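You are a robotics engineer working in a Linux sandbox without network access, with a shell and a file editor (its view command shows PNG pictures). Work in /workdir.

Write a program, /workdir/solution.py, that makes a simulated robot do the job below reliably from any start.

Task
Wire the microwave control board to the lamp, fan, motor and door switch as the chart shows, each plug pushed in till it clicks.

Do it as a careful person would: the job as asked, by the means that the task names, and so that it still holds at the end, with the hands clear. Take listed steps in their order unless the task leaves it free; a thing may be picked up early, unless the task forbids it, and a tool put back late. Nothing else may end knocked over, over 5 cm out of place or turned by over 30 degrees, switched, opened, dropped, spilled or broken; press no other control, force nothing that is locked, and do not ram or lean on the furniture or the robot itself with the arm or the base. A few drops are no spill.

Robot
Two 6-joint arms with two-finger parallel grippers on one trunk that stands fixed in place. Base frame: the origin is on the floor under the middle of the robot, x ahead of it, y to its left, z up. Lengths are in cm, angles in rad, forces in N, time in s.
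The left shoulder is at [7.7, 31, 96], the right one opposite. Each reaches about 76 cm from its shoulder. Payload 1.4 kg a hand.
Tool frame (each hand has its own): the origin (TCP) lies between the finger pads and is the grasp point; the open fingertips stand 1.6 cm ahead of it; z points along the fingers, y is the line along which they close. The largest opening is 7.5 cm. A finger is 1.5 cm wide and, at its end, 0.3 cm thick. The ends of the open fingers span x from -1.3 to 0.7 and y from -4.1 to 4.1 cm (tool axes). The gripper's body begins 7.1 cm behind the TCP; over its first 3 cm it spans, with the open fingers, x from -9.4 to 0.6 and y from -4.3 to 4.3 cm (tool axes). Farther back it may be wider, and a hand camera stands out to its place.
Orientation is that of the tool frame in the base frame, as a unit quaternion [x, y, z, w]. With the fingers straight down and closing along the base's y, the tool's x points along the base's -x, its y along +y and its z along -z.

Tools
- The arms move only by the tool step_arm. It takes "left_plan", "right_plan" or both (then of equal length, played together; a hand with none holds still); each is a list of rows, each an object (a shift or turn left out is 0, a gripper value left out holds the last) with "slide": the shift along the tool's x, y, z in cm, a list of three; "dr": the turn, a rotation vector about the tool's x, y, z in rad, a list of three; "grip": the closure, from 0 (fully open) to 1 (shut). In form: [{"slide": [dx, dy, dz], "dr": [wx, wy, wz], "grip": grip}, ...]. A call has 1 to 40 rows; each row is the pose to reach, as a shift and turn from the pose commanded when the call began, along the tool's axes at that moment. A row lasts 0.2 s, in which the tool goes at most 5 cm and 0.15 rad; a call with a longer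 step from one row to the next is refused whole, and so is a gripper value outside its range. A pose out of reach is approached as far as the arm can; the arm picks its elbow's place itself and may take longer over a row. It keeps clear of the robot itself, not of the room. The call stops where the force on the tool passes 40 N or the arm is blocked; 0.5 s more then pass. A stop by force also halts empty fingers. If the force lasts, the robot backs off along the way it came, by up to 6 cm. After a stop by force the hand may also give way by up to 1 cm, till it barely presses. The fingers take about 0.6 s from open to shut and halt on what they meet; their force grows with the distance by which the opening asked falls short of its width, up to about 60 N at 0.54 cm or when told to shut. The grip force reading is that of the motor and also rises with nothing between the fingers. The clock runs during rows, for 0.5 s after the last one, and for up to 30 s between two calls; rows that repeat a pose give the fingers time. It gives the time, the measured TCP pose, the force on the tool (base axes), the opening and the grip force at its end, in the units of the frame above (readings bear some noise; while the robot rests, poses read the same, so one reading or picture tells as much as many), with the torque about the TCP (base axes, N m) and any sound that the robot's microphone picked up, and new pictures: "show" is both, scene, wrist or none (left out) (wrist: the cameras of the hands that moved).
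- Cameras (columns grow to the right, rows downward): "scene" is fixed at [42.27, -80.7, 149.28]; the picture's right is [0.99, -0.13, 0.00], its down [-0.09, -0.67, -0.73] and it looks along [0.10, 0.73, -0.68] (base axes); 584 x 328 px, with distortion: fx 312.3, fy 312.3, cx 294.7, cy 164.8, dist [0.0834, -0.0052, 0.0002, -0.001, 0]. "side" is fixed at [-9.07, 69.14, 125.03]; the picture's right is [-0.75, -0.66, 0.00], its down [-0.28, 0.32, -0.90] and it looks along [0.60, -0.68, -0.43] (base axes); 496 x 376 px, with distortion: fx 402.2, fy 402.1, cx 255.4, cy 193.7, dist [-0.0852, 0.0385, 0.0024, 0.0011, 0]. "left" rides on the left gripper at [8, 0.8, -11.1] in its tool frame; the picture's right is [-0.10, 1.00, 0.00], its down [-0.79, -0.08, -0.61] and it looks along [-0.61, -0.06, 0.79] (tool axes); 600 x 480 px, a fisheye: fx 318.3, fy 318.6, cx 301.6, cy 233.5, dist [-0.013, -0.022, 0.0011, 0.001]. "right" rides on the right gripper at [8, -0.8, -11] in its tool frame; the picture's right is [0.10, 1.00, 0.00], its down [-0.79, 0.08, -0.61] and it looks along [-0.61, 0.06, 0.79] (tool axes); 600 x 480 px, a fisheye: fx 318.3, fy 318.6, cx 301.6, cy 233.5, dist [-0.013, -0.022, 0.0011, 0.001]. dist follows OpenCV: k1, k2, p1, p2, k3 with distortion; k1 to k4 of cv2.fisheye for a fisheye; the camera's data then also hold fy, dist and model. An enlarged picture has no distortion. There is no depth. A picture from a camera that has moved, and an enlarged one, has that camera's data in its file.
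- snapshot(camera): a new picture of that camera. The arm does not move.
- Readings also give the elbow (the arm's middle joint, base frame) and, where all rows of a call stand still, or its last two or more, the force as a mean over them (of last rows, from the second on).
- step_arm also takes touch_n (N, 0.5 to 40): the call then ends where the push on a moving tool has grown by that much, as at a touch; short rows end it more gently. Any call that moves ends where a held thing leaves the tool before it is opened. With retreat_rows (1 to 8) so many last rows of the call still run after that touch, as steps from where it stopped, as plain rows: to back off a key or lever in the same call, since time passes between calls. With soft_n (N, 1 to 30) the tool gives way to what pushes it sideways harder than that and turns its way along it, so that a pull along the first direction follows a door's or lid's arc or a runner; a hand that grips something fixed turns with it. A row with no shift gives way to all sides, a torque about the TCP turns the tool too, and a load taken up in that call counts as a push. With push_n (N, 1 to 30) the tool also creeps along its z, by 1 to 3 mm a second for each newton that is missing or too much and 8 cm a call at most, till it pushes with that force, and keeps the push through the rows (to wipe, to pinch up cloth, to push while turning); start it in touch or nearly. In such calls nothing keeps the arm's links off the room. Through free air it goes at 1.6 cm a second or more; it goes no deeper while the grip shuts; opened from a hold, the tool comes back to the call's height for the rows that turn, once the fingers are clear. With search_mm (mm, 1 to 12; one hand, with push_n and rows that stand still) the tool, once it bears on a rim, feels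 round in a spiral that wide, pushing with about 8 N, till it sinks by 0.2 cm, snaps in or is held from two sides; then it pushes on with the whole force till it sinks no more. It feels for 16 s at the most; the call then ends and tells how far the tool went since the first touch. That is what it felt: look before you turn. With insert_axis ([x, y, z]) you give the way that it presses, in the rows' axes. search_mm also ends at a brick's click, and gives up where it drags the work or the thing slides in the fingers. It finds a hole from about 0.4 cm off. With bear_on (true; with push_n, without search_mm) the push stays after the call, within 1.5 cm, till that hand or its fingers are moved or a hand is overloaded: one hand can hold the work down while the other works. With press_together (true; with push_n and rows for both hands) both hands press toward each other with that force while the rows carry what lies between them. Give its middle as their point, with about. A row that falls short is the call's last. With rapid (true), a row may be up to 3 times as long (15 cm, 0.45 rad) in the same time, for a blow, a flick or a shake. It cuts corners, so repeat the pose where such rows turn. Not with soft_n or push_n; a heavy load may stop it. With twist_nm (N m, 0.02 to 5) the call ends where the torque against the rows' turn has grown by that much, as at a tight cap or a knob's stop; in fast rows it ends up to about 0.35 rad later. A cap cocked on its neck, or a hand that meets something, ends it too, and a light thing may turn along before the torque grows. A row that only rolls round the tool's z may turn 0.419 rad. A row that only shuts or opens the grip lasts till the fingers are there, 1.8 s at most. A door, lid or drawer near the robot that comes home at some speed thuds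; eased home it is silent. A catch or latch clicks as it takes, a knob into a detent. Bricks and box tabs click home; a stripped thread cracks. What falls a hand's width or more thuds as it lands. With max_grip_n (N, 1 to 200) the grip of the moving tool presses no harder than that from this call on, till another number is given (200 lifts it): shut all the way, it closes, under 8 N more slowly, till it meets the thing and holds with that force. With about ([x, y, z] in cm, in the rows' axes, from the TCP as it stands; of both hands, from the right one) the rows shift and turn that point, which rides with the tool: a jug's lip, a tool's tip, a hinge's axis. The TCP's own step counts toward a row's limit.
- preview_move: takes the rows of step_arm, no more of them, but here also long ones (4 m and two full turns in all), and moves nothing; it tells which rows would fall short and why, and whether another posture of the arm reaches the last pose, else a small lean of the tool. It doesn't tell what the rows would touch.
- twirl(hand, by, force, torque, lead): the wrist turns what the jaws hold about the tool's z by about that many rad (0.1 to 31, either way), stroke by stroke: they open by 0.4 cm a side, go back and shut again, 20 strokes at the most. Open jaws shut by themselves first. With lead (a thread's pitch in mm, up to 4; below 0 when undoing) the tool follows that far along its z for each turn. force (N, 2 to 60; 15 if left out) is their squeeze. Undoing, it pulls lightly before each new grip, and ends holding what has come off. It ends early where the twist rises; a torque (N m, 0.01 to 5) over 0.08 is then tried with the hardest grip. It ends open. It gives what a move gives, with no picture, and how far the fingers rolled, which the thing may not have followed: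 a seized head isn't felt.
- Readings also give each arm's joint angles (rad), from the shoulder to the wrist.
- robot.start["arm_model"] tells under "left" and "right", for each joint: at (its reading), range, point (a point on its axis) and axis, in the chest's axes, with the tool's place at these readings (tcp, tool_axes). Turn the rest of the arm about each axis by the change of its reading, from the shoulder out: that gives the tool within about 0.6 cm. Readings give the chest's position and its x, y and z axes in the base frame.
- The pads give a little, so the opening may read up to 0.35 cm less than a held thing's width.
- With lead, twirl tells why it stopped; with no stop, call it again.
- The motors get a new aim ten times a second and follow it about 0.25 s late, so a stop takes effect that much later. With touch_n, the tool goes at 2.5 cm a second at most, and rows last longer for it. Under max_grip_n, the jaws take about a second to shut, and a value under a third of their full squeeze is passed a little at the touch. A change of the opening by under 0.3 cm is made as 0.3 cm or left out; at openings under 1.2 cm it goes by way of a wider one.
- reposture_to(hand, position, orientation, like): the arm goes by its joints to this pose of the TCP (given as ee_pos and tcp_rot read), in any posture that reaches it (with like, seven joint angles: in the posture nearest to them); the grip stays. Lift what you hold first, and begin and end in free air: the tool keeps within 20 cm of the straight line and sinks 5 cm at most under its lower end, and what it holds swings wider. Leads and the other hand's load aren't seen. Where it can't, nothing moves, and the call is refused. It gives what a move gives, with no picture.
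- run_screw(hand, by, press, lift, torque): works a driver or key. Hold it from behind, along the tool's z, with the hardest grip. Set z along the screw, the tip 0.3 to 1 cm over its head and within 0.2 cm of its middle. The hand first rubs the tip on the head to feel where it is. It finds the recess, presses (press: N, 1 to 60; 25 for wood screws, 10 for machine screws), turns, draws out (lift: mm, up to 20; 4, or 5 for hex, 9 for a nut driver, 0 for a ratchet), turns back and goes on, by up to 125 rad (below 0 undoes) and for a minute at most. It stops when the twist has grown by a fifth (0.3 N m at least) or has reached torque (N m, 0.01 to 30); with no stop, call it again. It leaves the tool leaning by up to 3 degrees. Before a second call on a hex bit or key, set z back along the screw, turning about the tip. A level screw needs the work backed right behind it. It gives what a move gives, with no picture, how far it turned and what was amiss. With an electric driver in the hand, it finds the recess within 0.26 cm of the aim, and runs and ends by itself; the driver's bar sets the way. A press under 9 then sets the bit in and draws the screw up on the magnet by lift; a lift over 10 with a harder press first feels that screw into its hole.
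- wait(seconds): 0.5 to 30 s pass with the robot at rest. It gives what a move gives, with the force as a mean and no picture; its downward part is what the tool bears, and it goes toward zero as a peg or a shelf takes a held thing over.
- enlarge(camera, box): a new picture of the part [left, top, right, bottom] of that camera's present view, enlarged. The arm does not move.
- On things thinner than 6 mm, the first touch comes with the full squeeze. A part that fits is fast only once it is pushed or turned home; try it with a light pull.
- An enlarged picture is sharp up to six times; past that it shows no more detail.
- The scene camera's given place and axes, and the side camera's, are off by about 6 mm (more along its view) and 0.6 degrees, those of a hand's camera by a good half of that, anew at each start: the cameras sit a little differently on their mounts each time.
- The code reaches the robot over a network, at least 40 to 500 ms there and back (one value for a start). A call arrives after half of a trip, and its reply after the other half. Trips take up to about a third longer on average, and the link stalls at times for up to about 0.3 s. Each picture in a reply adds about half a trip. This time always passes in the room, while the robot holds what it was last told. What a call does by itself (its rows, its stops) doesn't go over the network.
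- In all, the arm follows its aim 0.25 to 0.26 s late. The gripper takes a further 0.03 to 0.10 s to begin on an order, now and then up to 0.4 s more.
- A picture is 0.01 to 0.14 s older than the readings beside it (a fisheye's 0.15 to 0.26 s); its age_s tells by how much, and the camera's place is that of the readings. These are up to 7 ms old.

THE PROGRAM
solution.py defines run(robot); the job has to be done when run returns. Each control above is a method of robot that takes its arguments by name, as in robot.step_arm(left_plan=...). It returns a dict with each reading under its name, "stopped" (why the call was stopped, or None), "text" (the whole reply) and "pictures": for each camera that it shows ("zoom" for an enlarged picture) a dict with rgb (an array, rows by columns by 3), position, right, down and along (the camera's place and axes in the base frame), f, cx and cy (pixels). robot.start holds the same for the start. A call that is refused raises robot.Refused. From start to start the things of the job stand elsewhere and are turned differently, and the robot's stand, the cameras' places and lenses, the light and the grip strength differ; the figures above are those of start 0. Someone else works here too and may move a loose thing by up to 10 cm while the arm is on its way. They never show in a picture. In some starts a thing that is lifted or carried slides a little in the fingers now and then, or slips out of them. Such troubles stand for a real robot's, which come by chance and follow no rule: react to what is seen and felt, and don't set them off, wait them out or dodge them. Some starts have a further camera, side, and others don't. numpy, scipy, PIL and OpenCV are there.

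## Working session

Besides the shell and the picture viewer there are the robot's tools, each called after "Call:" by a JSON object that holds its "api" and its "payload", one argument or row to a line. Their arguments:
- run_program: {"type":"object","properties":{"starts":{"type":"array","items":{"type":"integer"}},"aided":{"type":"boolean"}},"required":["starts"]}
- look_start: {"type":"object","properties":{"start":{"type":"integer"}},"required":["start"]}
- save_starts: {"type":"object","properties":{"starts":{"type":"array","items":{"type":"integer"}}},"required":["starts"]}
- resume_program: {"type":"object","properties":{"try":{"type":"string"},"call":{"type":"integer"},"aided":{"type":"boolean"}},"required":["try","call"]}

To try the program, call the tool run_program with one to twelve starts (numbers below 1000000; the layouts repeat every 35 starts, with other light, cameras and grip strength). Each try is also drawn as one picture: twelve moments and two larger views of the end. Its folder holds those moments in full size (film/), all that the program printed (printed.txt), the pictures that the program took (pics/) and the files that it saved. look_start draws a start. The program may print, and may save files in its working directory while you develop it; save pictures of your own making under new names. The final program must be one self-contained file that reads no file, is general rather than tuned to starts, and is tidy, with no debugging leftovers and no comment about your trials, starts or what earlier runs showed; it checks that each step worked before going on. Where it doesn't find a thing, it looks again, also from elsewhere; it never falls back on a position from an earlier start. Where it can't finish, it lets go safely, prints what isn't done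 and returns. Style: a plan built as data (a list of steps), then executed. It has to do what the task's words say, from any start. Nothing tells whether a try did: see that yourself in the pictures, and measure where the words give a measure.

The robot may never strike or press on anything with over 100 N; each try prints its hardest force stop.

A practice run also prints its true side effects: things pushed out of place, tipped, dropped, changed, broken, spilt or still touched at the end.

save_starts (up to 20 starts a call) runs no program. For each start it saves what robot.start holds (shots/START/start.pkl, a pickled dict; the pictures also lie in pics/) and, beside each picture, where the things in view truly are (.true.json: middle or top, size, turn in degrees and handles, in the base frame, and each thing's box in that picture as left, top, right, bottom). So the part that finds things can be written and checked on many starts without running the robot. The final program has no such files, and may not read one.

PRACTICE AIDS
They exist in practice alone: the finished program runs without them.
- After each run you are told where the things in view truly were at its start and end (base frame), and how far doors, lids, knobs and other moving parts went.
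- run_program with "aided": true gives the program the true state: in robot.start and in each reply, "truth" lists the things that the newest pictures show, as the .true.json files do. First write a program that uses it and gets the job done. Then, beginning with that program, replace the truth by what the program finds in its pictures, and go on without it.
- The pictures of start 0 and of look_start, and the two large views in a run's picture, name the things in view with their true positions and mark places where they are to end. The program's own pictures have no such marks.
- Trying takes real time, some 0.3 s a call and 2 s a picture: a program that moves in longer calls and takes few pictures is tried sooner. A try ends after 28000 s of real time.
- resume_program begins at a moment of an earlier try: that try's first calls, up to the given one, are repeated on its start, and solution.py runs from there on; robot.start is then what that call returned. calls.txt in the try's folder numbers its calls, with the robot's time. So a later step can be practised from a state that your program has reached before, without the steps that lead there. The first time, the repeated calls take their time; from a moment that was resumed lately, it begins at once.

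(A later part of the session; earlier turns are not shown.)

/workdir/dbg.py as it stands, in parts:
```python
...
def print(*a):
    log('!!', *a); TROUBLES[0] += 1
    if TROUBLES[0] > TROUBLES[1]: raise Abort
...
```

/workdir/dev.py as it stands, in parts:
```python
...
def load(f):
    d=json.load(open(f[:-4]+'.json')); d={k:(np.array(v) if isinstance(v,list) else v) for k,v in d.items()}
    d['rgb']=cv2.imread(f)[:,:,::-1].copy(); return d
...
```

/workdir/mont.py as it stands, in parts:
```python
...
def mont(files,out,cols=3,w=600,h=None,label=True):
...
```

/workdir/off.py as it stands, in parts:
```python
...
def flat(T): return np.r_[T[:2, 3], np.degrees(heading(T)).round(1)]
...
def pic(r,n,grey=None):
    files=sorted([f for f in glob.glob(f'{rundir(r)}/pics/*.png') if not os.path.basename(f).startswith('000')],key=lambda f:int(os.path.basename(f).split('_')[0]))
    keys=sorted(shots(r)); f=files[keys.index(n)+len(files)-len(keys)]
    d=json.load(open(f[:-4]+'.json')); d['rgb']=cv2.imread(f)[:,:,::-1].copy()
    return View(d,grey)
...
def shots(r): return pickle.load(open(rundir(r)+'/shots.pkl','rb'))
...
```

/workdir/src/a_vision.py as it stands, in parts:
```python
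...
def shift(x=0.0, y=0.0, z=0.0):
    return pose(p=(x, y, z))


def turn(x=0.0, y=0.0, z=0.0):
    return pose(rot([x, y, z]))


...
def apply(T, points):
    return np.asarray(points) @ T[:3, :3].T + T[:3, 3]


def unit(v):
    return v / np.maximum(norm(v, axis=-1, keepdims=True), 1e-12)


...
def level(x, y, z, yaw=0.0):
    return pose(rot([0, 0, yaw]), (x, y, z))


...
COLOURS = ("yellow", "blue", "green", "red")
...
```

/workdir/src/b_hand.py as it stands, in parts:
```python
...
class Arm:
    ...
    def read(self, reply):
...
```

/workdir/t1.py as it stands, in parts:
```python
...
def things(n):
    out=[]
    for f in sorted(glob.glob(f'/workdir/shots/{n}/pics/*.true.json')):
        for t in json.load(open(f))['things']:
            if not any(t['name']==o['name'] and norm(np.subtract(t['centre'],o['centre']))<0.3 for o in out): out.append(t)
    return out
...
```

```bash
cd /workdir && cat build.sh dbg.py x_common.py lg.sh ins.sh pv.py t3.py ed.py; cat e33.py; ls; ls runs 2>/dev/null | tail -20
```

```text
#!/bin/bash
# build.sh            -> a b c d + dbg.py
# build.sh final      -> without debug lines
# build.sh FILE       -> a b c d + dbg.py + FILE (defines experiment(robot))
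cd /workdir
if [ "$1" = final ]; then cat src/[a-d]_*.py | grep -v '#D$' > solution.py
else cat src/[a-d]_*.py dbg.py $1 > solution.py; fi
python3 -c "import ast;ast.parse(open('/workdir/solution.py').read())" && wc -l solution.py


# ================= debug harness
import pickle, time, os, builtins, traceback
np.set_printoptions(suppress=True, precision=2, linewidth=200, legacy='1.25')
LOG = open('log.txt', 'w'); CALLS = [0]; ROBOT = [None]
def log(*a): LOG.write(f'{CALLS[0]:4d} ' + ' '.join(map(str, a)) + '\n'); LOG.flush()
TROUBLES = [0, 5]; MAXCALLS = [750]
class Abort(Exception): pass
def print(*a):
    log('!!', *a); TROUBLES[0] += 1
    if TROUBLES[0] > TROUBLES[1]: raise Abort
def show(T): return np.r_[T[:3, 3], np.degrees(rotvec(T[:3, :3])).round(1)]
def flat(T): return np.r_[T[:2, 3], np.degrees(heading(T)).round(1)]
def tilt(T): return np.degrees([(np.arctan2(T[2, 1], T[2, 2]) + np.pi / 2) % np.pi - np.pi / 2, -np.arcsin(T[2, 0])]).round()
def heard(r): return ' '.join(l for l in r['text'].splitlines() if l.startswith('heard'))
def dbg(view, items, tag, hidden=None):
    im = view.rgb[:, :, ::-1].copy()
    for k, (model, T) in enumerate(items):
        for u in view.project(apply(T, model.outline(T, hidden if k == 0 else None, view)[0])):
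            cv2.circle(im, tuple(np.round(u).astype(int)), 1, (255, 0, 255) if k == 0 else (255, 255, 0), -1)
    cv2.imwrite(f'd{CALLS[0]:03d}_{tag}.jpg', im)
def truth(job, socket):
    t = ROBOT[0].last.get('truth')
    if not t: return ''
    t = t['things'] if isinstance(t, dict) else t
    rig = [e for e in t if 'rig' in e['name']]
    if not rig: return ''
    R = level(*rig[0]['centre'][:2], 74, np.radians(rig[0]['yaw'] + 90))
    pl = [apply(inv(R), e['centre']) - [FACE - TIP, SOCKETS[socket], HOLE] for e in t if e['name'] == job.colour + ' harness plug']
    return f"TRUE {min(pl, key=norm) if pl else ''}"
class Spy:
    time = 0
    def __init__(s, robot): s.robot, s.start, s.Refused, s.last = robot, robot.start, robot.Refused, robot.start
    def __getattr__(s, name):
        def call(**kw):
            if CALLS[0] > MAXCALLS[0] or os.path.exists('/workdir/STOP'): raise Abort
            s.last = r = getattr(s.robot, name)(**kw); CALLS[0] += 1; s.time = r.get('time_s', s.time)
            if r.get('stopped') or (heard(r) and 'snap' not in heard(r)): log('** ', name, r.get('stopped'), heard(r))
            if name in ('snapshot', 'enlarge') and JOB[0] is not None:
                j = JOB[0]; h = j.hand
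                SHOTS[CALLS[0]] = dict(side=h.side, camera=h.camera, mount=h.mount.copy(), width=h.width, rig=j.rig, held=j.held, filled=dict(j.filled), colour=j.colour, grey=getattr(h, 'view', None) and h.view.grey)
            return r
        return call
JOB = [None]; SHOTS = {}
def save(job, tag):
    robot = job.hands['left'].robot
    state = {k: v for k, v in job.__dict__.items() if k not in ('hands', 'hand', 'robot', 'faults')}
    hands = {s: {k: v for k, v in h.__dict__.items() if k not in ('robot', 'reply', 'view')} for s, h in job.hands.items()}
    pickle.dump((state, hands, job.hand and job.hand.side), open(f'state_{CALLS[0]:03d}_{tag}.pkl', 'wb'))
def restore(robot, path):
    state, hands, side = pickle.load(open(path, 'rb'))
    job = Wiring.__new__(Wiring); job.__dict__.update(state); job.hands = {}
    for s, d in hands.items():
        h = job.hands[s] = Hand.__new__(Hand); h.__dict__.update(d); h.robot = robot
    job.hand = job.hands.get(side); job.robot = robot; job.faults = (Trouble, robot.Refused); JOB[0] = job
    for h in job.hands.values(): h.look()
    return job
_connect, _init = Wiring.connect, Wiring.__init__
def connect(self, *a, **k):
    log('==== connect', a or k, round(ROBOT[0].time), 'cpu', round(time.process_time()), time.strftime('%H:%M:%S')); save(self, 'connect')
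    try: return _connect(self, *a, **k)
    finally: pickle.dump(SHOTS, open('shots.pkl', 'wb'))
def init(self, robot): _init(self, robot); JOB[0] = self
Wiring.connect, Wiring.__init__ = connect, init
_run = run
def run(robot):
    ROBOT[0] = Spy(robot)
    try: (globals().get('experiment') or _run)(ROBOT[0])
    except Abort: builtins.print('aborted')
    except Exception: log(traceback.format_exc()); raise
    finally:
        pickle.dump(SHOTS, open('shots.pkl', 'wb'))
        log('END', JOB[0] and JOB[0].filled, round(ROBOT[0].time), 'cpu', round(time.process_time()), time.strftime('%H:%M:%S'))
        builtins.print('in', JOB[0] and len(JOB[0].filled), 'calls', CALLS[0], 'troubles', TROUBLES[0])
def scene(robot, p, tag, half=45):
    pic = SCENE[0]
    X = (np.array(p) - pic['position']) @ np.array([pic['right'], pic['down'], pic['along']]).T
    u = X[:2] / X[2] * pic['f'] + (pic['cx'], pic['cy'])
    H, W = pic['rgb'].shape[:2]
    u = np.clip(u, half, (W - half, H - half))
    z = robot.robot.enlarge(camera='scene', box=[int(v) for v in (*(u - half), *(u + half))])['pictures']['zoom']
    SC[0] += 1; cv2.imwrite(f's{SC[0]:03d}_{tag}.jpg', z['rgb'][:, :, ::-1])
def wrist(hand, tag):
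    SC[0] += 1; cv2.imwrite(f'w{SC[0]:03d}_{tag}.jpg', hand.look().rgb[:, :, ::-1])
SCENE = [None]; SC = [0]
def resume(robot, path):
    r = robot.wait(seconds=0.5)
    SCENE[0] = robot.robot.snapshot(camera='scene')['pictures']['scene']
    job = restore(robot, path)
    for h in job.hands.values(): h.read(r); h.anchor()
    return job
#!/bin/bash
# lg.sh RUN : short log (one line per connect with events)
for d in /workdir/runs/$1*; do echo "## $(basename $d): pecks $(grep -c ' peck' $d/log.txt) pulses $(grep -c ' pulse' $d/log.txt) snaps $(grep ' pulse.*snap' $d/log.txt | awk '{printf $3" "}')"
grep '====\|!!\|\*\*\| take \| hoist \| drag \| tow \|END\|no rig\|Error\|  lay\|empty' $d/log.txt | sed -E "s/'colour': //;s/'socket': //;s/, 'side'.*//;s/connect \{//;s/ +/ /g;s/\[ /[/g;s/ \]/]/g;s/\. / /g;s/\.\]/]/g;s/'//g; s/(take [a-zN]+ [a-zA-Z]+) \[([-0-9]+)[.0-9]* ([-0-9]+)[.0-9]* ([-0-9]+)[.0-9]*\] \[([-0-9]+)[.0-9]* ([-0-9]+)[.0-9]*\]/\1(\2,\3,\4;\5,\6)/;s/take //;s/ plug:/:/;s/END.*\} /END /" | cut -c1-110 | awk '/====/{if(l!~/====[^|]*$/ && l!~/====[^|]*\| *[0-9]+ insert[^|]*$/)print l; l=$0; next}{l=l" |"$0}END{print l}' | sed 's/==== //'; done
#!/bin/bash
# ins.sh DIR FROM TO : compact insertion log
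awk -v a=$2 -v b=$3 '$1>=a && $1<=b' /workdir/runs/$1/log.txt | grep -v ' lag \|   rig ' | sed -E 's/ +/ /g; s/\[ /[/g; s/ \]/]/g; s/rig \[[^]]*\] //; s/\. / /g; s/\.\]/]/g' | cut -c1-170
# pv.py RUNDIR COLS W call... : montage of the program's pictures nearest (at or before) these calls; fN = film frame N; dN = debug jpg
exec(open('off.py').read())
from mont import mont
r='/workdir/runs/'+sys.argv[1]; keys=sorted(shots(r)); ims=[]
for a in sys.argv[4:]:
    if a[0]=='f': im=cv2.imread(sorted(glob.glob(r+'/film/*.png'))[int(a[1:])])
    elif a[0]=='d': im=cv2.imread(sorted(glob.glob(f'{r}/d{int(a[1:]):03d}_*.jpg'))[-1])
    else:
        a=max(k for k in keys if k<=int(a)); im=pic(r,a).rgb[:,:,::-1].copy()
    cv2.putText(im,str(a),(5,22),0,0.8,(0,255,255),2); ims.append(im)
mont(ims,'m.png',int(sys.argv[2]),int(sys.argv[3]))
exec(open('reach.py').read().split("if __name__")[0])
import time
from mont import mont
def bench2(r,n):
    r='/workdir/runs/'+r; s=shots(r)[n]; j=Wiring(R); h=j.hand=j.hands[s['side']]
    h.mount=s['mount']; h.width=s['width']; h.reading=s['camera']@inv(s['mount'])
    j.rig=s['rig']; j.held=s['held']; j.filled=s['filled']; j.colour=s['colour']; h.view=pic(r,n)
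    h.look=lambda:h.view; h.zoom=lambda *a,**k:h.view
    return j
def mark(j,im,P,c,rad=1):
    for u in j.hand.view.project(apply(inv(j.hand.camera),np.reshape(P,(-1,3)))): cv2.circle(im,tuple(np.round(u*2).astype(int)),rad,c,-1)
if __name__=='__main__':
  ims=[]
  for a in sys.argv[1:]:
    r,n=a.split(':'); j=bench2(r,int(n)); t=time.time(); j.see_bench(); t1=time.time()-t
    im=cv2.resize(j.hand.view.rgb[:,:,::-1],None,fx=2,fy=2)
    print('##',a,j.hand.side,flat(j.rig),round(t1,1),{c:(len(j.spots[c]),len(j.leads[c]),len(j.loose_lead(c)),j.pinned(c)) for c in COLOURS})
    for c in COLOURS: mark(j,im,j.loose_lead(c),(255,255,255)); mark(j,im,j.spots[c],(0,0,0),4)
    here=[c for c in COLOURS if (j.spots[c][:1,1]*j.hand.sign>0).any()]; up=j.uppermost(here); print(' upper',up)
    for c in [c for c in here if c==up or j.pinned(c)]:
        j.colour=c; t=time.time(); plugs=j.spots[c][:2]
        try:
            hand,stretch,grasp,along=j.pinch_for(plugs,LEAD/2); t1=time.time()-t; h0=j.hand; j.hand=hand
            goal,behind=j.clear_place(stretch,grasp,max(along,LEAD-along)-1.3); j.hand=h0
            print(' hoist',c,hand.side,flat(stretch),show(grasp@inv(pinch(0)))[3:],round(along,1),'->',flat(goal),behind,round(t1,1),round(time.time()-t,1))
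            mark(j,im,stretch[:3,3],(255,0,255),6); mark(j,im,goal[:3,3]+np.outer(np.arange(18),behind),(255,0,255),3)
        except Trouble as e: print(' trouble',c,e,round(time.time()-t,1)); j.hand=h0
    ims.append(im)
  mont(ims,'m.png',2,800)
class Ed:
    def __init__(s,p): s.p=p; s.s=open(p).read()
    def rep(s,a,b):
        assert s.s.count(a)==1,(s.s.count(a),a)
        s.s=s.s.replace(a,b)
    def func(s,name,new,indent='    '):
        import re
        m=re.search(r'^'+indent+r'def '+name+r'\(.*?(?=^'+indent+r'(def |# ---|@)|^\S|\Z)',s.s,re.S|re.M)
        assert m,name
        tail=m.group(0)[len(m.group(0).rstrip('\n')):]
        s.s=s.s[:m.start()]+(new.strip('\n')+tail if new else '')+s.s[m.end():]
    def save(s): open(s.p,'w').write(s.s)
def scene(robot, p, tag, half=45):
    pic = SCENE[0]
    X = (np.array(p) - pic['position']) @ np.array([pic['right'], pic['down'], pic['along']]).T
    u = X[:2] / X[2] * pic['f'] + (pic['cx'], pic['cy'])
    H, W = pic['rgb'].shape[:2]
    u = np.clip(u, half, (W - half, H - half))
    z = robot.robot.enlarge(camera='scene', box=[int(v) for v in (*(u - half), *(u + half))])['pictures']['zoom']
    SC[0] += 1; cv2.imwrite(f's{SC[0]:03d}_{tag}.jpg', z['rgb'][:, :, ::-1])
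def wrist(hand, tag):
    SC[0] += 1; cv2.imwrite(f'w{SC[0]:03d}_{tag}.jpg', hand.look().rgb[:, :, ::-1])
SCENE = [None]; SC = [0]
def resume(robot, path):
    r = robot.wait(seconds=0.5)
    SCENE[0] = robot.robot.snapshot(camera='scene')['pictures']['scene']
    job = restore(robot, path)
    for h in job.hands.values(): h.read(r); h.anchor()
    return job
def experiment(robot):
    TROUBLES[1] = 20
    job = resume(robot, '/workdir/runs/029_start83/state_044_connect.pkl'); job.colour = 'green'
    job.hand = hand = job.hands['right']
    def trial(sign, x, y, high=14, dip=0.5, R=8):
        plugs = job.survey('right'); plug = min(plugs, key=lambda p: job.crowding(p)[0] + apart(p, level(x, y, LYING)) / 10)
        log('== state', [(flat(p), tilt(p)) for p in plugs], 'next', sign)
        job.pick(plug, 0.44)
        place = level(x, y - 4 * sign, LYING, 0); job.laid = [place]; G = inv(job.held); at = (44, y, 78)
        pivot = place @ shift(0, sign * R)
        hand.move(shift(z=high * 0.5) @ hand.pose, shift(z=high) @ pivot @ turn(y=dip) @ G)
        hand.move(*(pivot @ shift(0, -sign * R * np.sin(a), 0.8 + R * np.cos(a)) @ turn(x=sign * min(a, 1.08)) @ G for a in (0, 0.4, 0.8, 1.2, 1.5)))
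        hand.settle(shift(z=0.8) @ place @ turn(x=sign * 1.08) @ G, 0.25)
        job.let_go()
    for sign in (-1, -1, -1, -1, 1, 1, 1, 1, 1):
        job.attempt(trial, sign, 50, -40, socket=7)
    job.connect(colour='green', socket=7, side='right')
    for sign in (1, 1, 1, -1, -1, -1, -1):
        job.attempt(trial, sign, 44, -32, socket=7)
    log('== state', [(flat(p), tilt(p)) for p in job.survey('right')])
armx.py
ba0.py
ba1.py
ba2.py
build.sh
cal1.py
cross.py
dbg.py
dev.py
dev2.py
e1.py
e2.py
e26.py
e3.py
e30.py
e31.py
e32.py
e33.py
e4.py
e5.py
e6.py
e7.py
e8.py
e9.py
ecommon.py
ed.py
edit1.py
edit2.py
edit3.py
exp.py
fits.pkl
ins.sh
kin.py
lay.py
lg.sh
m.png
m1.png
m2.png
maps.py
mont.py
names.py
off.py
old
pics
pv.py
reach.py
runs
shots
solution.py
src
st1.py
start0
t1.py
t2.py
t3.py
t4.py
t5.py
t6.py
t7.py
t8.py
t9.py
tip_006_start13_left.png
tip_006_start13_right.png
tip_006_start1_left.png
tip_006_start1_right.png
vis.py
x1.py
x2.py
x_common.py
025_start62
025_start69
026_start48
027_start48
028_start38
029_start104
029_start73
029_start75
029_start76
029_start77
029_start83
029_start84
029_start85
029_start92
029_start94
029_start95
029_start97
030_start83
031_start83
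032_start83
```

```bash
cd /workdir && ./build.sh final; cat off.py reach.py mont.py; ls runs/029_start104 | head -50; ls shots/7 shots/7/pics; cat shots/7/pics/000_scene.true.json | head -c 3000
```

```text
1470 solution.py
# offline helpers
import pickle, json, glob, re, sys, os
src=''.join(open(f).read() for f in sorted(glob.glob('/workdir/src/[a-d]_*.py')))
exec('\n'.join(l for l in src.split('\n') if not l.endswith('#D')))
np.set_printoptions(suppress=True,precision=2,linewidth=200,legacy='1.25')
def show(T): return np.r_[T[:3,3],np.degrees(rotvec(T[:3,:3])).round(1)]
def flat(T): return np.r_[T[:2, 3], np.degrees(heading(T)).round(1)]
def rundir(r): return glob.glob(f'/workdir/runs/{r:03d}_*')[0] if isinstance(r,int) else r
def pic(r,n,grey=None):
    files=sorted([f for f in glob.glob(f'{rundir(r)}/pics/*.png') if not os.path.basename(f).startswith('000')],key=lambda f:int(os.path.basename(f).split('_')[0]))
    keys=sorted(shots(r)); f=files[keys.index(n)+len(files)-len(keys)]
    d=json.load(open(f[:-4]+'.json')); d['rgb']=cv2.imread(f)[:,:,::-1].copy()
    return View(d,grey)
import functools
@functools.cache
def shots(r): return pickle.load(open(rundir(r)+'/shots.pkl','rb'))
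def bench(r,n,S=None):
    s=(S or shots(r))[n]; j=Wiring.__new__(Wiring); h=Hand.__new__(Hand)
    h.side=s['side']; h.sign=1 if s['side']=='left' else -1; h.mount=s['mount']; h.width=s['width']; h.tilt=np.zeros(3); h.rise=0.; h.points=np.array([[7.7,31*h.sign,96]]); h.reading=s['camera']@inv(s['mount'])
    j.hand=h; j.rig=s['rig']; j.held=s['held']; j.filled=s.get('filled',s.get('seated')); j.colour=s['colour']
    v=pic(r,n); 
    if v.lens is None: v=pic(r,n,s['grey'])
    h.view=v
    return j,v
def draw(view,items,hidden=None):
    im=view.rgb[:,:,::-1].copy()
    for k,(model,T) in enumerate(items):
        for u in view.project(apply(T,model.outline(T,hidden if k==0 else None,view)[0])):
            cv2.circle(im,tuple(np.round(u).astype(int)),1,(255,0,255) if k==0 else (255,255,0),-1)
    return im
exec(open('off.py').read())
class R: start=pickle.load(open('shots/0/start.pkl','rb')); Refused=RuntimeError
A=Arm(R,'left')
if __name__=='__main__':
    for p in [OVERVIEW,PARK,*RIG_LOOKOUTS,*LOOKOUTS,(34,14,85,0,0),(34,24,85,0,0),(34,6,85,0,0),(46,2,93,0,.15),(46,50,93,0,.15),(30,2,93,0,.15),(30,50,93,0,.15)]:
        q,m=A.solve(facing(*p)); print(p,q,round(m,2))
import sys, cv2, numpy as np
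def mont(files,out,cols=3,w=600,h=None,label=True):
    ims=[]
    for f in files:
        im=cv2.imread(f) if isinstance(f,str) else f
        s=w/im.shape[1]; im=cv2.resize(im,(w,int(im.shape[0]*s)),interpolation=cv2.INTER_AREA if s<1 else cv2.INTER_CUBIC)
        if isinstance(f,str) and label: cv2.putText(im,f.split('/')[-1],(5,15),0,0.5,(0,255,255),1)
        ims.append(im)
    H=max(i.shape[0] for i in ims)
    ims=[np.pad(i,((0,H-i.shape[0]),(0,0),(0,0))) for i in ims]
    while len(ims)%cols: ims.append(np.zeros_like(ims[0]))
    cv2.imwrite(out,np.vstack([np.hstack(ims[i:i+cols]) for i in range(0,len(ims),cols)]))
if __name__=='__main__':
    mont(sys.argv[3:],'m.png',int(sys.argv[1]),int(sys.argv[2]))
calls.txt
d036_sock.jpg
d040_sock.jpg
d045_sock.jpg
d049_sock.jpg
d056_seat.jpg
d077_sock.jpg
d080_sock.jpg
d084_sock.jpg
d088_sock.jpg
d090_sock.jpg
d097_seat.jpg
d117_sock.jpg
d120_sock.jpg
d126_sock.jpg
d133_sock.jpg
d142_sock.jpg
d144_sock.jpg
d151_seat.jpg
d167_sock.jpg
d170_sock.jpg
d175_sock.jpg
d179_sock.jpg
d186_seat.jpg
d206_sock.jpg
d210_sock.jpg
d215_sock.jpg
d223_sock.jpg
d225_sock.jpg
d232_seat.jpg
d252_sock.jpg
d255_sock.jpg
d258_sock.jpg
d265_sock.jpg
d272_seat.jpg
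d397_sock.jpg
d405_sock.jpg
d413_sock.jpg
d421_sock.jpg
d432_sock.jpg
d444_sock.jpg
d509_sock.jpg
d513_sock.jpg
d517_sock.jpg
d525_sock.jpg
d529_sock.jpg
d531_sock.jpg
d538_seat.jpg
film
film.png
shots/7:
pics
start.pkl

shots/7/pics:
000_left.json
000_left.png
000_left.true.json
000_right.json
000_right.png
000_right.true.json
000_scene.json
000_scene.png
000_scene.true.json
000_side.json
000_side.png
000_side.true.json
{"time_s": 0.0, "things": [{"name": "yellow harness lead", "centre": [58.2, 18.9, 74.2], "corners": [[52.5, 15.1, 74.2], [66.9, 19.3, 74.6], [65.4, 23.8, 74.6], [51.4, 18.6, 74.2]], "top_z": 74.6, "box": [262, 140, 296, 154]}, {"name": "yellow harness plug", "centre": [67.4, 24.5, 74.6], "size": [1.5, 1.3, 3.2], "yaw": -72.0, "tilt": 90, "foot_top_z": [74.0, 75.3], "box": [285, 136, 297, 142]}, {"name": "yellow harness plug", "centre": [68.9, 19.9, 74.6], "size": [1.5, 1.3, 3.2], "yaw": -72.0, "tilt": 90, "foot_top_z": [74.0, 75.3], "box": [295, 140, 308, 147]}, {"name": "blue harness lead", "centre": [58.8, 40.8, 74.2], "corners": [[53.4, 36.6, 74.2], [67.5, 41.7, 74.6], [65.7, 46.1, 74.6], [52.1, 40.0, 74.2]], "top_z": 74.6, "box": [230, 118, 277, 133]}, {"name": "blue harness plug", "centre": [67.7, 46.9, 74.6], "size": [1.5, 1.3, 3.2], "yaw": -68.0, "tilt": 90, "foot_top_z": [74.0, 75.3], "box": [268, 115, 278, 121]}, {"name": "blue harness plug", "centre": [69.5, 42.5, 74.6], "size": [1.5, 1.3, 3.2], "yaw": -68.0, "tilt": 90, "foot_top_z": [74.0, 75.3], "box": [276, 118, 287, 124]}, {"name": "red harness lead", "centre": [60.5, -40.1, 74.2], "corners": [[53.9, -41.8, 74.2], [68.8, -42.7, 74.6], [68.9, -37.9, 74.6], [53.9, -38.2, 74.2]], "top_z": 74.6, "box": [325, 255, 430, 294]}, {"name": "red harness plug", "centre": [71.0, -37.9, 74.6], "size": [1.5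, 1.3, 3.2], "yaw": -91.0, "tilt": 90, "foot_top_z": [74.0, 75.3], "box": [411, 248, 434, 262]}, {"name": "red harness plug", "centre": [70.9, -42.7, 74.6], "size": [1.5, 1.3, 3.2], "yaw": -91.0, "tilt": 90, "foot_top_z": [74.0, 75.3], "box": [428, 265, 453, 280]}, {"name": "green harness lead", "centre": [45.7, -32.3, 74.2], "corners": [[40.0, -36.0, 74.2], [54.4, -32.2, 74.6], [53.1, -27.6, 74.6], [38.9, -32.5, 74.2]], "top_z": 74.6, "box": [224, 239, 318, 287]}, {"name": "green harness plug", "centre": [55.1, -27.0, 74.6], "size": [1.5, 1.3, 3.2], "yaw": -73.0, "tilt": 90, "foot_top_z": [74.0, 75.3], "box": [300, 230, 320, 243]}, {"name": "green harness plug", "centre": [56.5, -31.6, 74.6], "size": [1.5, 1.3, 3.2], "yaw": -73.0, "tilt": 90, "foot_top_z": [74.0, 75.3], "box": [316, 242, 337, 257]}, {"name": "test rig", "centre": [51.6, 3.4, 77.7], "size": [47.0, 11.5, 7.2], "yaw": -85.0, "tilt": 0, "foot_top_z": [74.0, 81.4], "box": [210, 121, 320, 226]}]}
```

```bash
cd /workdir && for s in 77 84 95 104; do echo "## $s"; grep -n 'found\|entangled\| tow \|towed\|hoist ' runs/029_start$s/log.txt | cut -c1-200 | head -12; done
```

```text
## 77
4:   7   found {'green': ('right', 11.363950343171464), 'red': ('right', 30.032103265070855)}
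8:  15   found {'green': ('right', 11.363950343171464), 'red': ('right', 30.032103265070855), 'yellow': ('left', 74.36538596241458), 'blue': ('left', 29.805542050374047)}
## 84
6:  13   found {'green': ('right', 7.163571924229577), 'red': ('right', 8.7665806041361)}
7:  14   entangled {'green': 1, 'red': 0} {'green': 1.3042358948263122, 'red': 4.689749485826859}
8:  14   hoist red [ 35.01 -34.77 -13.4 ] [-0.  -8.6 -0. ] to [ 35.  -54.  -13.4] 15.7
15:  34   found {'green': ('right', 7.094458642391658), 'red': ('right', 19.097259859164865)}
19:  42   found {'green': ('right', 7.094458642391658), 'red': ('right', 19.097259859164865), 'yellow': ('left', 72.81866999301191), 'blue': ('left', 15.112156465494026)}
## 95
4:   7   found {'green': ('right', 7.519308444246501), 'red': ('right', 19.326600270738744)}
5:   8   entangled {'green': 0, 'red': 0} {'green': 13.326929856737193, 'red': 1.1904330242275718}
6:   8   hoist red [ 53.06 -35.06 -94.4 ] [-0.  -8.6 -0. ] to [ 55.  -40.  -94.4] 18.8
13:  34   found {'green': ('right', 7.497471547879998), 'red': ('right', 18.47610890339228)}
17:  42   found {'green': ('right', 7.497471547879998), 'red': ('right', 18.47610890339228), 'yellow': ('left', 8.36523469096587), 'blue': ('left', 73.25882812498358)}
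163: 327   tow blue [62.3  29.62 28.  ] [ -0.  -25.2  -0. ] [array([62., 35.]), array([58., 52.]), array([52., 57.]), array([48., 57.])] 5.4
167: 341   towed 0.13 [0.93 8.17 2.14] [ -8.07 -15.42  -2.47]
168: 343   towed 0.13 [-3.29 10.43  0.11] [ 10.63 -15.08  -0.81]
170: 349   tow blue [ 55.33  32.98 110.2 ] [ 13.5  -0.  179.5] [array([56., 38.]), array([51., 52.]), array([46., 57.]), array([42., 57.])] 16.7
174: 360   towed 0.26 [-1.63 10.68  2.67] [ -1.4  -19.92  -7.84]
175: 362   towed 0.26 [-5.78 11.48  0.19] [ 15.04 -20.05  -2.88]
177: 368   tow blue [49.56 41.01 99.2 ] [ -1.3  -8.5 -17.2] [array([50., 46.]), array([50., 52.]), array([40., 57.]), array([38., 57.])] 17.9
## 104
4:   7   found {'green': ('right', 13.089172073434662), 'red': ('right', 14.928817387954199)}
8:  15   found {'green': ('right', 13.089172073434662), 'red': ('right', 14.928817387954199), 'yellow': ('left', 74.44352451334106), 'blue': ('left', 20.573110022731225)}
144: 274   tow yellow [60.06 29.35  6.7 ] [ -0.  -17.2  -0. ] [array([60., 34.]), array([54., 52.]), array([50., 57.]), array([46., 57.])] 9.2
148: 291   towed 0.04 [ 0.26 11.27  2.43] [ -5.83 -21.85  -5.65]
149: 293   towed 0.0 [-3.96 13.84  0.55] [ 13.78 -22.86  -2.93]
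151: 299   tow yellow [ 51.97  33.99 106.9 ] [ -1.3  -8.5 -17.2] [array([52., 39.]), array([51., 52.]), array([42., 57.]), array([38., 57.])] 14.4
155: 311   towed 0.18 [-0.9   9.87  2.43] [ -5.36 -20.88  -7.92]
156: 313   towed 0.18 [-5.38 10.02  0.17] [ 16.36 -18.65  -3.98]
158: 319   tow yellow [44.79 43.97 84.5 ] [-0.  -8.6 -0. ] [array([45., 49.]), array([45., 52.]), array([38., 57.]), array([38., 57.])] 13.6
162: 331   towed 0.14 [-1.13  6.9   2.55] [ -1.28 -17.33  -9.4 ]
163: 333   towed 0.14 [-2.97  7.85  0.66] [  8.03 -15.5   -2.23]
165: 339   tow yellow [42.08 46.94 80.7 ] [-0.  -8.6 -0. ] [array([42., 52.]), array([42., 55.]), array([38., 57.]), array([38., 57.])] 14.7
```

```bash
cd /workdir && cat > ov.py <<'E'
exec(open('off.py').read())
from mont import mont
ims=[]
for a in sys.argv[1:]:
    r,n=a.split(':'); r='/workdir/runs/'+r; keys=sorted(shots(r)); n=max(k for k in keys if k<=int(n))
    im=pic(r,n).rgb[:,:,::-1].copy(); cv2.putText(im,a,(5,22),0,0.7,(0,255,255),2); ims.append(im)
mont(ims,'m.png',2,900)
E
python3 ov.py 029_start77:15 029_start84:42 029_start95:42 029_start104:15
```

```text
(no output)
```

View /workdir/m.png

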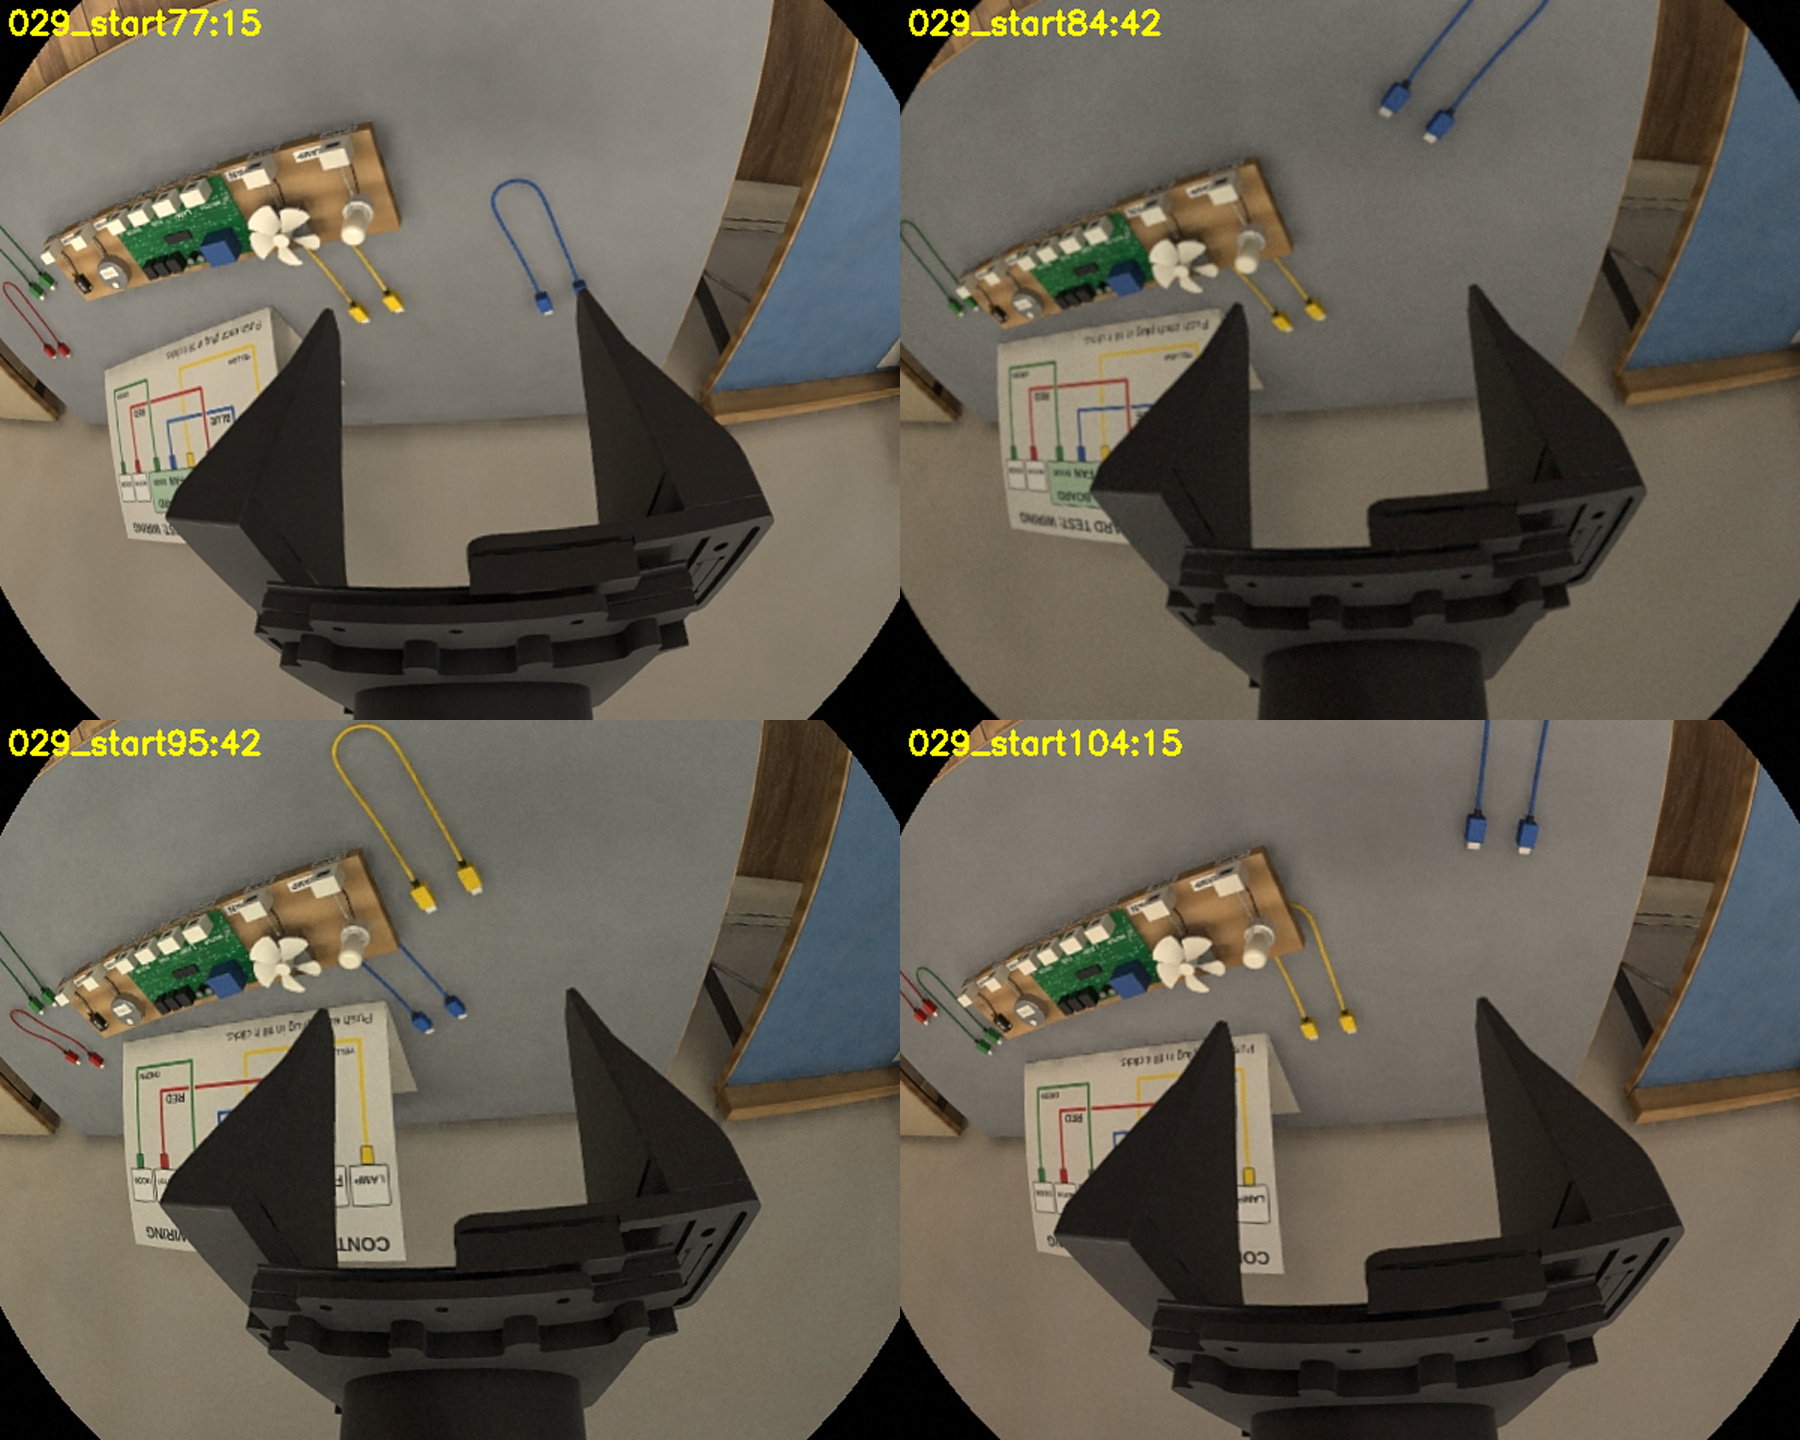

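```bash
cd /workdir && cat > pin.py <<'E'
exec(open('off.py').read())
from mont import mont
def layout(n):
    th={}
    for f in glob.glob(f'shots/{n}/pics/*.true.json'):
        for t in json.load(open(f))['things']: th[(t['name'],tuple(t['centre']))]=t
    th=list(th.values())
    r=[t for t in th if 'rig' in t['name']][0]
    rig=level(*r['centre'][:2],74,np.radians((r['yaw']+180)%180-90))
    hs={}
    for c in COLOURS:
        pl=np.array([t['centre'] for t in th if t['name']==c+' harness plug']); ld=[t for t in th if t['name']==c+' harness lead']
        if len(pl)<2 or not ld: continue
        m=pl.mean(0); d=unit((np.array(ld[0]['centre'])-m)*(1,1,0)); s=unit(pl[0]-pl[1])
        a=np.linspace(0,np.pi,9)
        U=np.r_[[pl[0]+d*t-s*0.6*t/15 for t in np.arange(0,15.5,.7)],[m+d*15.4+1.8*(s*np.cos(x)+d*np.sin(x)) for x in a],[pl[1]+d*t+s*0.6*t/15 for t in np.arange(15.4,-0.1,-.7)]]
        hs[c]=(pl,U)
    return rig,hs,r,th
def depth(rig,U):
    P=apply(inv(rig),U); return np.minimum(5.74-np.abs(P[:,0]),23.5-np.abs(P[:,1])).max()
if __name__=='__main__':
  ims=[]
  for n in range(35):
    rig,hs,r,th=layout(n)
    d={c:depth(rig,U) for c,(pl,U) in hs.items()}
    bad=[c for c in d if d[c]>-0.6]
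    if not bad: continue
    for c in bad:
        U=hs[c][1]; sg=np.sign(apply(inv(rig),U)[:,1].mean())
        def mv(sw,sl): return rig@shift(0,-22*sg-sl*sg)@turn(z=sg*sw/42.5)@shift(0,22*sg)
        res=[next((round(k,1) for k in np.arange(0,25,.5) if depth(mv(k*a,k*b),U)<-1),None) for a,b in ((1,0),(.7,.7),(0,1),(-.7,.7),(-1,0))]
        print(n,c,flat(rig),'top',r['foot_top_z'],'depth',round(d[c],1),'fwd,diag,slide,diagb,back',res)
    im=np.full((420,700,3),120,np.uint8)
    f=lambda P:np.round(np.c_[350-5*np.array(P)[:,1],550-5*np.array(P)[:,0]]).astype(np.int32)
    cv2.rectangle(im,(25,100),(675,395),(200,200,200),1)
    for c,(pl,U) in hs.items():
        col=dict(yellow=(0,220,255),blue=(255,80,0),green=(0,160,0),red=(0,0,220))[c]
        cv2.polylines(im,[f(U)],False,col,2)
        for p in f(pl): cv2.circle(im,tuple(p),5,col,-1)
    cv2.polylines(im,[f(apply(rig,[(x*5.74,y*23.5,0) for x,y in ((1,1),(1,-1),(-1,-1),(-1,1))]))],True,(255,255,255),2)
    cv2.putText(im,str(n),(30,130),0,1,(0,255,255),2); ims.append(im[90:])
  mont(ims,'m.png',3,600)
E
python3 pin.py
```

```text
Traceback (most recent call last):
  File "/workdir/pin.py", line 24, in <module>
    rig,hs,r,th=layout(n)
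                ~~~~~~^^^
  File "/workdir/pin.py", line 8, in layout
    r=[t for t in th if 'rig' in t['name']][0]
      ~~~~~~~~~~~~~~~~~~~~~~~~~~~~~~~~~~~~~^^^
IndexError: list index out of range
```

View /workdir/m.png

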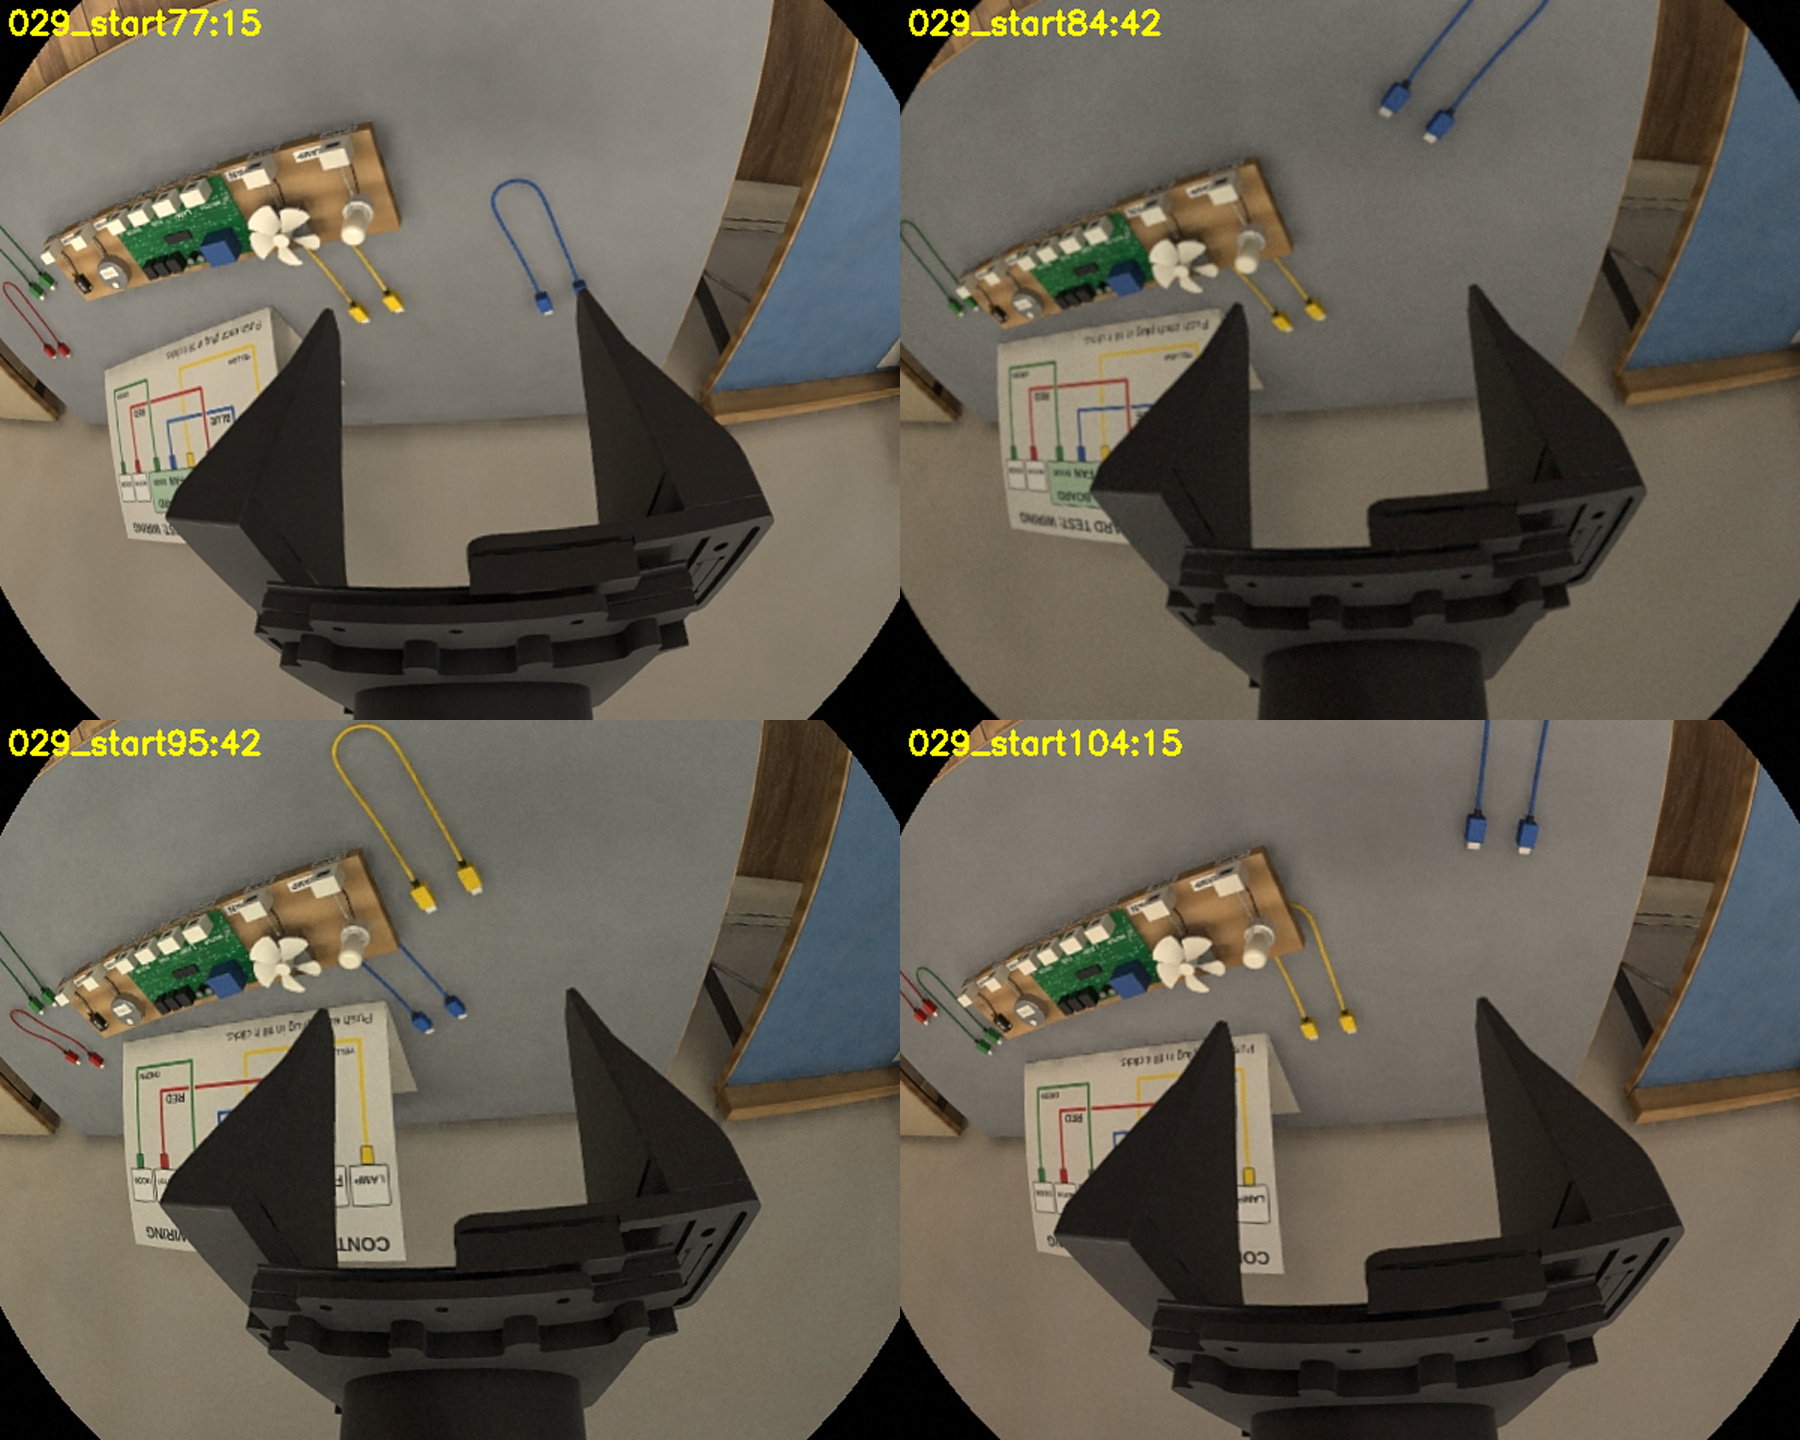

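```bash
cd /workdir && for n in $(seq 0 34); do c=$(cat shots/$n/pics/*.true.json | grep -o 'test rig' | wc -l); [ $c = 0 ] && echo "no rig $n"; done; cat cross.py | head -30; ls shots
```

```text
no rig 0
no rig 2
no rig 4
no rig 5
no rig 6
no rig 8
no rig 13
no rig 16
no rig 17
no rig 18
no rig 20
no rig 21
no rig 22
no rig 23
no rig 26
no rig 27
no rig 30
no rig 31
exec(open('off.py').read())
from mont import mont
ims=[]
for a in sys.argv[1:]:
    s,side=int(a[:-1]),{'l':'left','r':'right'}[a[-1]]
    d=json.load(open(f'shots/{s}/pics/000_{side}.json')); d['rgb']=cv2.imread(f'shots/{s}/pics/000_{side}.png')[:,:,::-1].copy()
    v=View(d); T={}
    for f in glob.glob(f'shots/{s}/pics/*.true.json'):
        for t in json.load(open(f))['things']: T[(t['name'],tuple(t['centre']))]=t
    P=np.array([p for (n,c),t in T.items() if 'lead' in n and (c[1]>0)==(side=='left') for p in t['corners']])
    m=(P.min(0)+P.max(0))/2
    g=np.stack(np.meshgrid(np.linspace(16,-16,400),np.linspace(16,-16,400),indexing='ij'),-1)+m[:2]
    X=np.concatenate([g,np.full((400,400,1),74.3)],-1)
    im=sample(d['rgb'],v.project(apply(inv(v.given),X)))[:,:,::-1].copy()
    cv2.putText(im,a,(5,20),0,0.7,(0,255,255),2); ims.append(im)
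mont(ims,'m.png',5,380)
0
1
10
11
12
13
14
15
16
17
18
19
2
20
21
22
23
24
25
26
27
28
29
3
30
31
32
33
34
4
5
6
7
8
9
```

```bash
cd /workdir && python3 - <<'E'
import json,glob
for n in (0,4,13,23):
    print(n,{t['name']:(t['centre'],t.get('size'),t.get('yaw'),t.get('foot_top_z')) for f in glob.glob(f'shots/{n}/pics/*.true.json') for t in json.load(open(f))['things'] if 'harness' not in t['name']})
E
cat lay.py | head -30
```

```text
0 {}
4 {}
13 {}
23 {}
import sys; sys.path.insert(0,'/workdir/src')
exec(open('/workdir/src/a_vision.py').read()+open('/workdir/src/b_hand.py').read())
import pickle, json, glob
np.set_printoptions(suppress=True,precision=1,linewidth=200,legacy='1.25')
def layout(n):
    st=pickle.load(open(f'/workdir/shots/{n}/start.pkl','rb')); th={}
    for f in glob.glob(f'/workdir/shots/{n}/pics/*.true.json'):
        for e in json.load(open(f))['things']: th[(e['name'],tuple(e['centre']))]=e
    return st,list(th.values())
class Rb:
    def __init__(s,st): s.start=st
def hold(pitch): return shift(-0.85,0,-0.3) @ turn(y=-pitch) @ DOWN @ shift(-0.65,0,-1.6)
```

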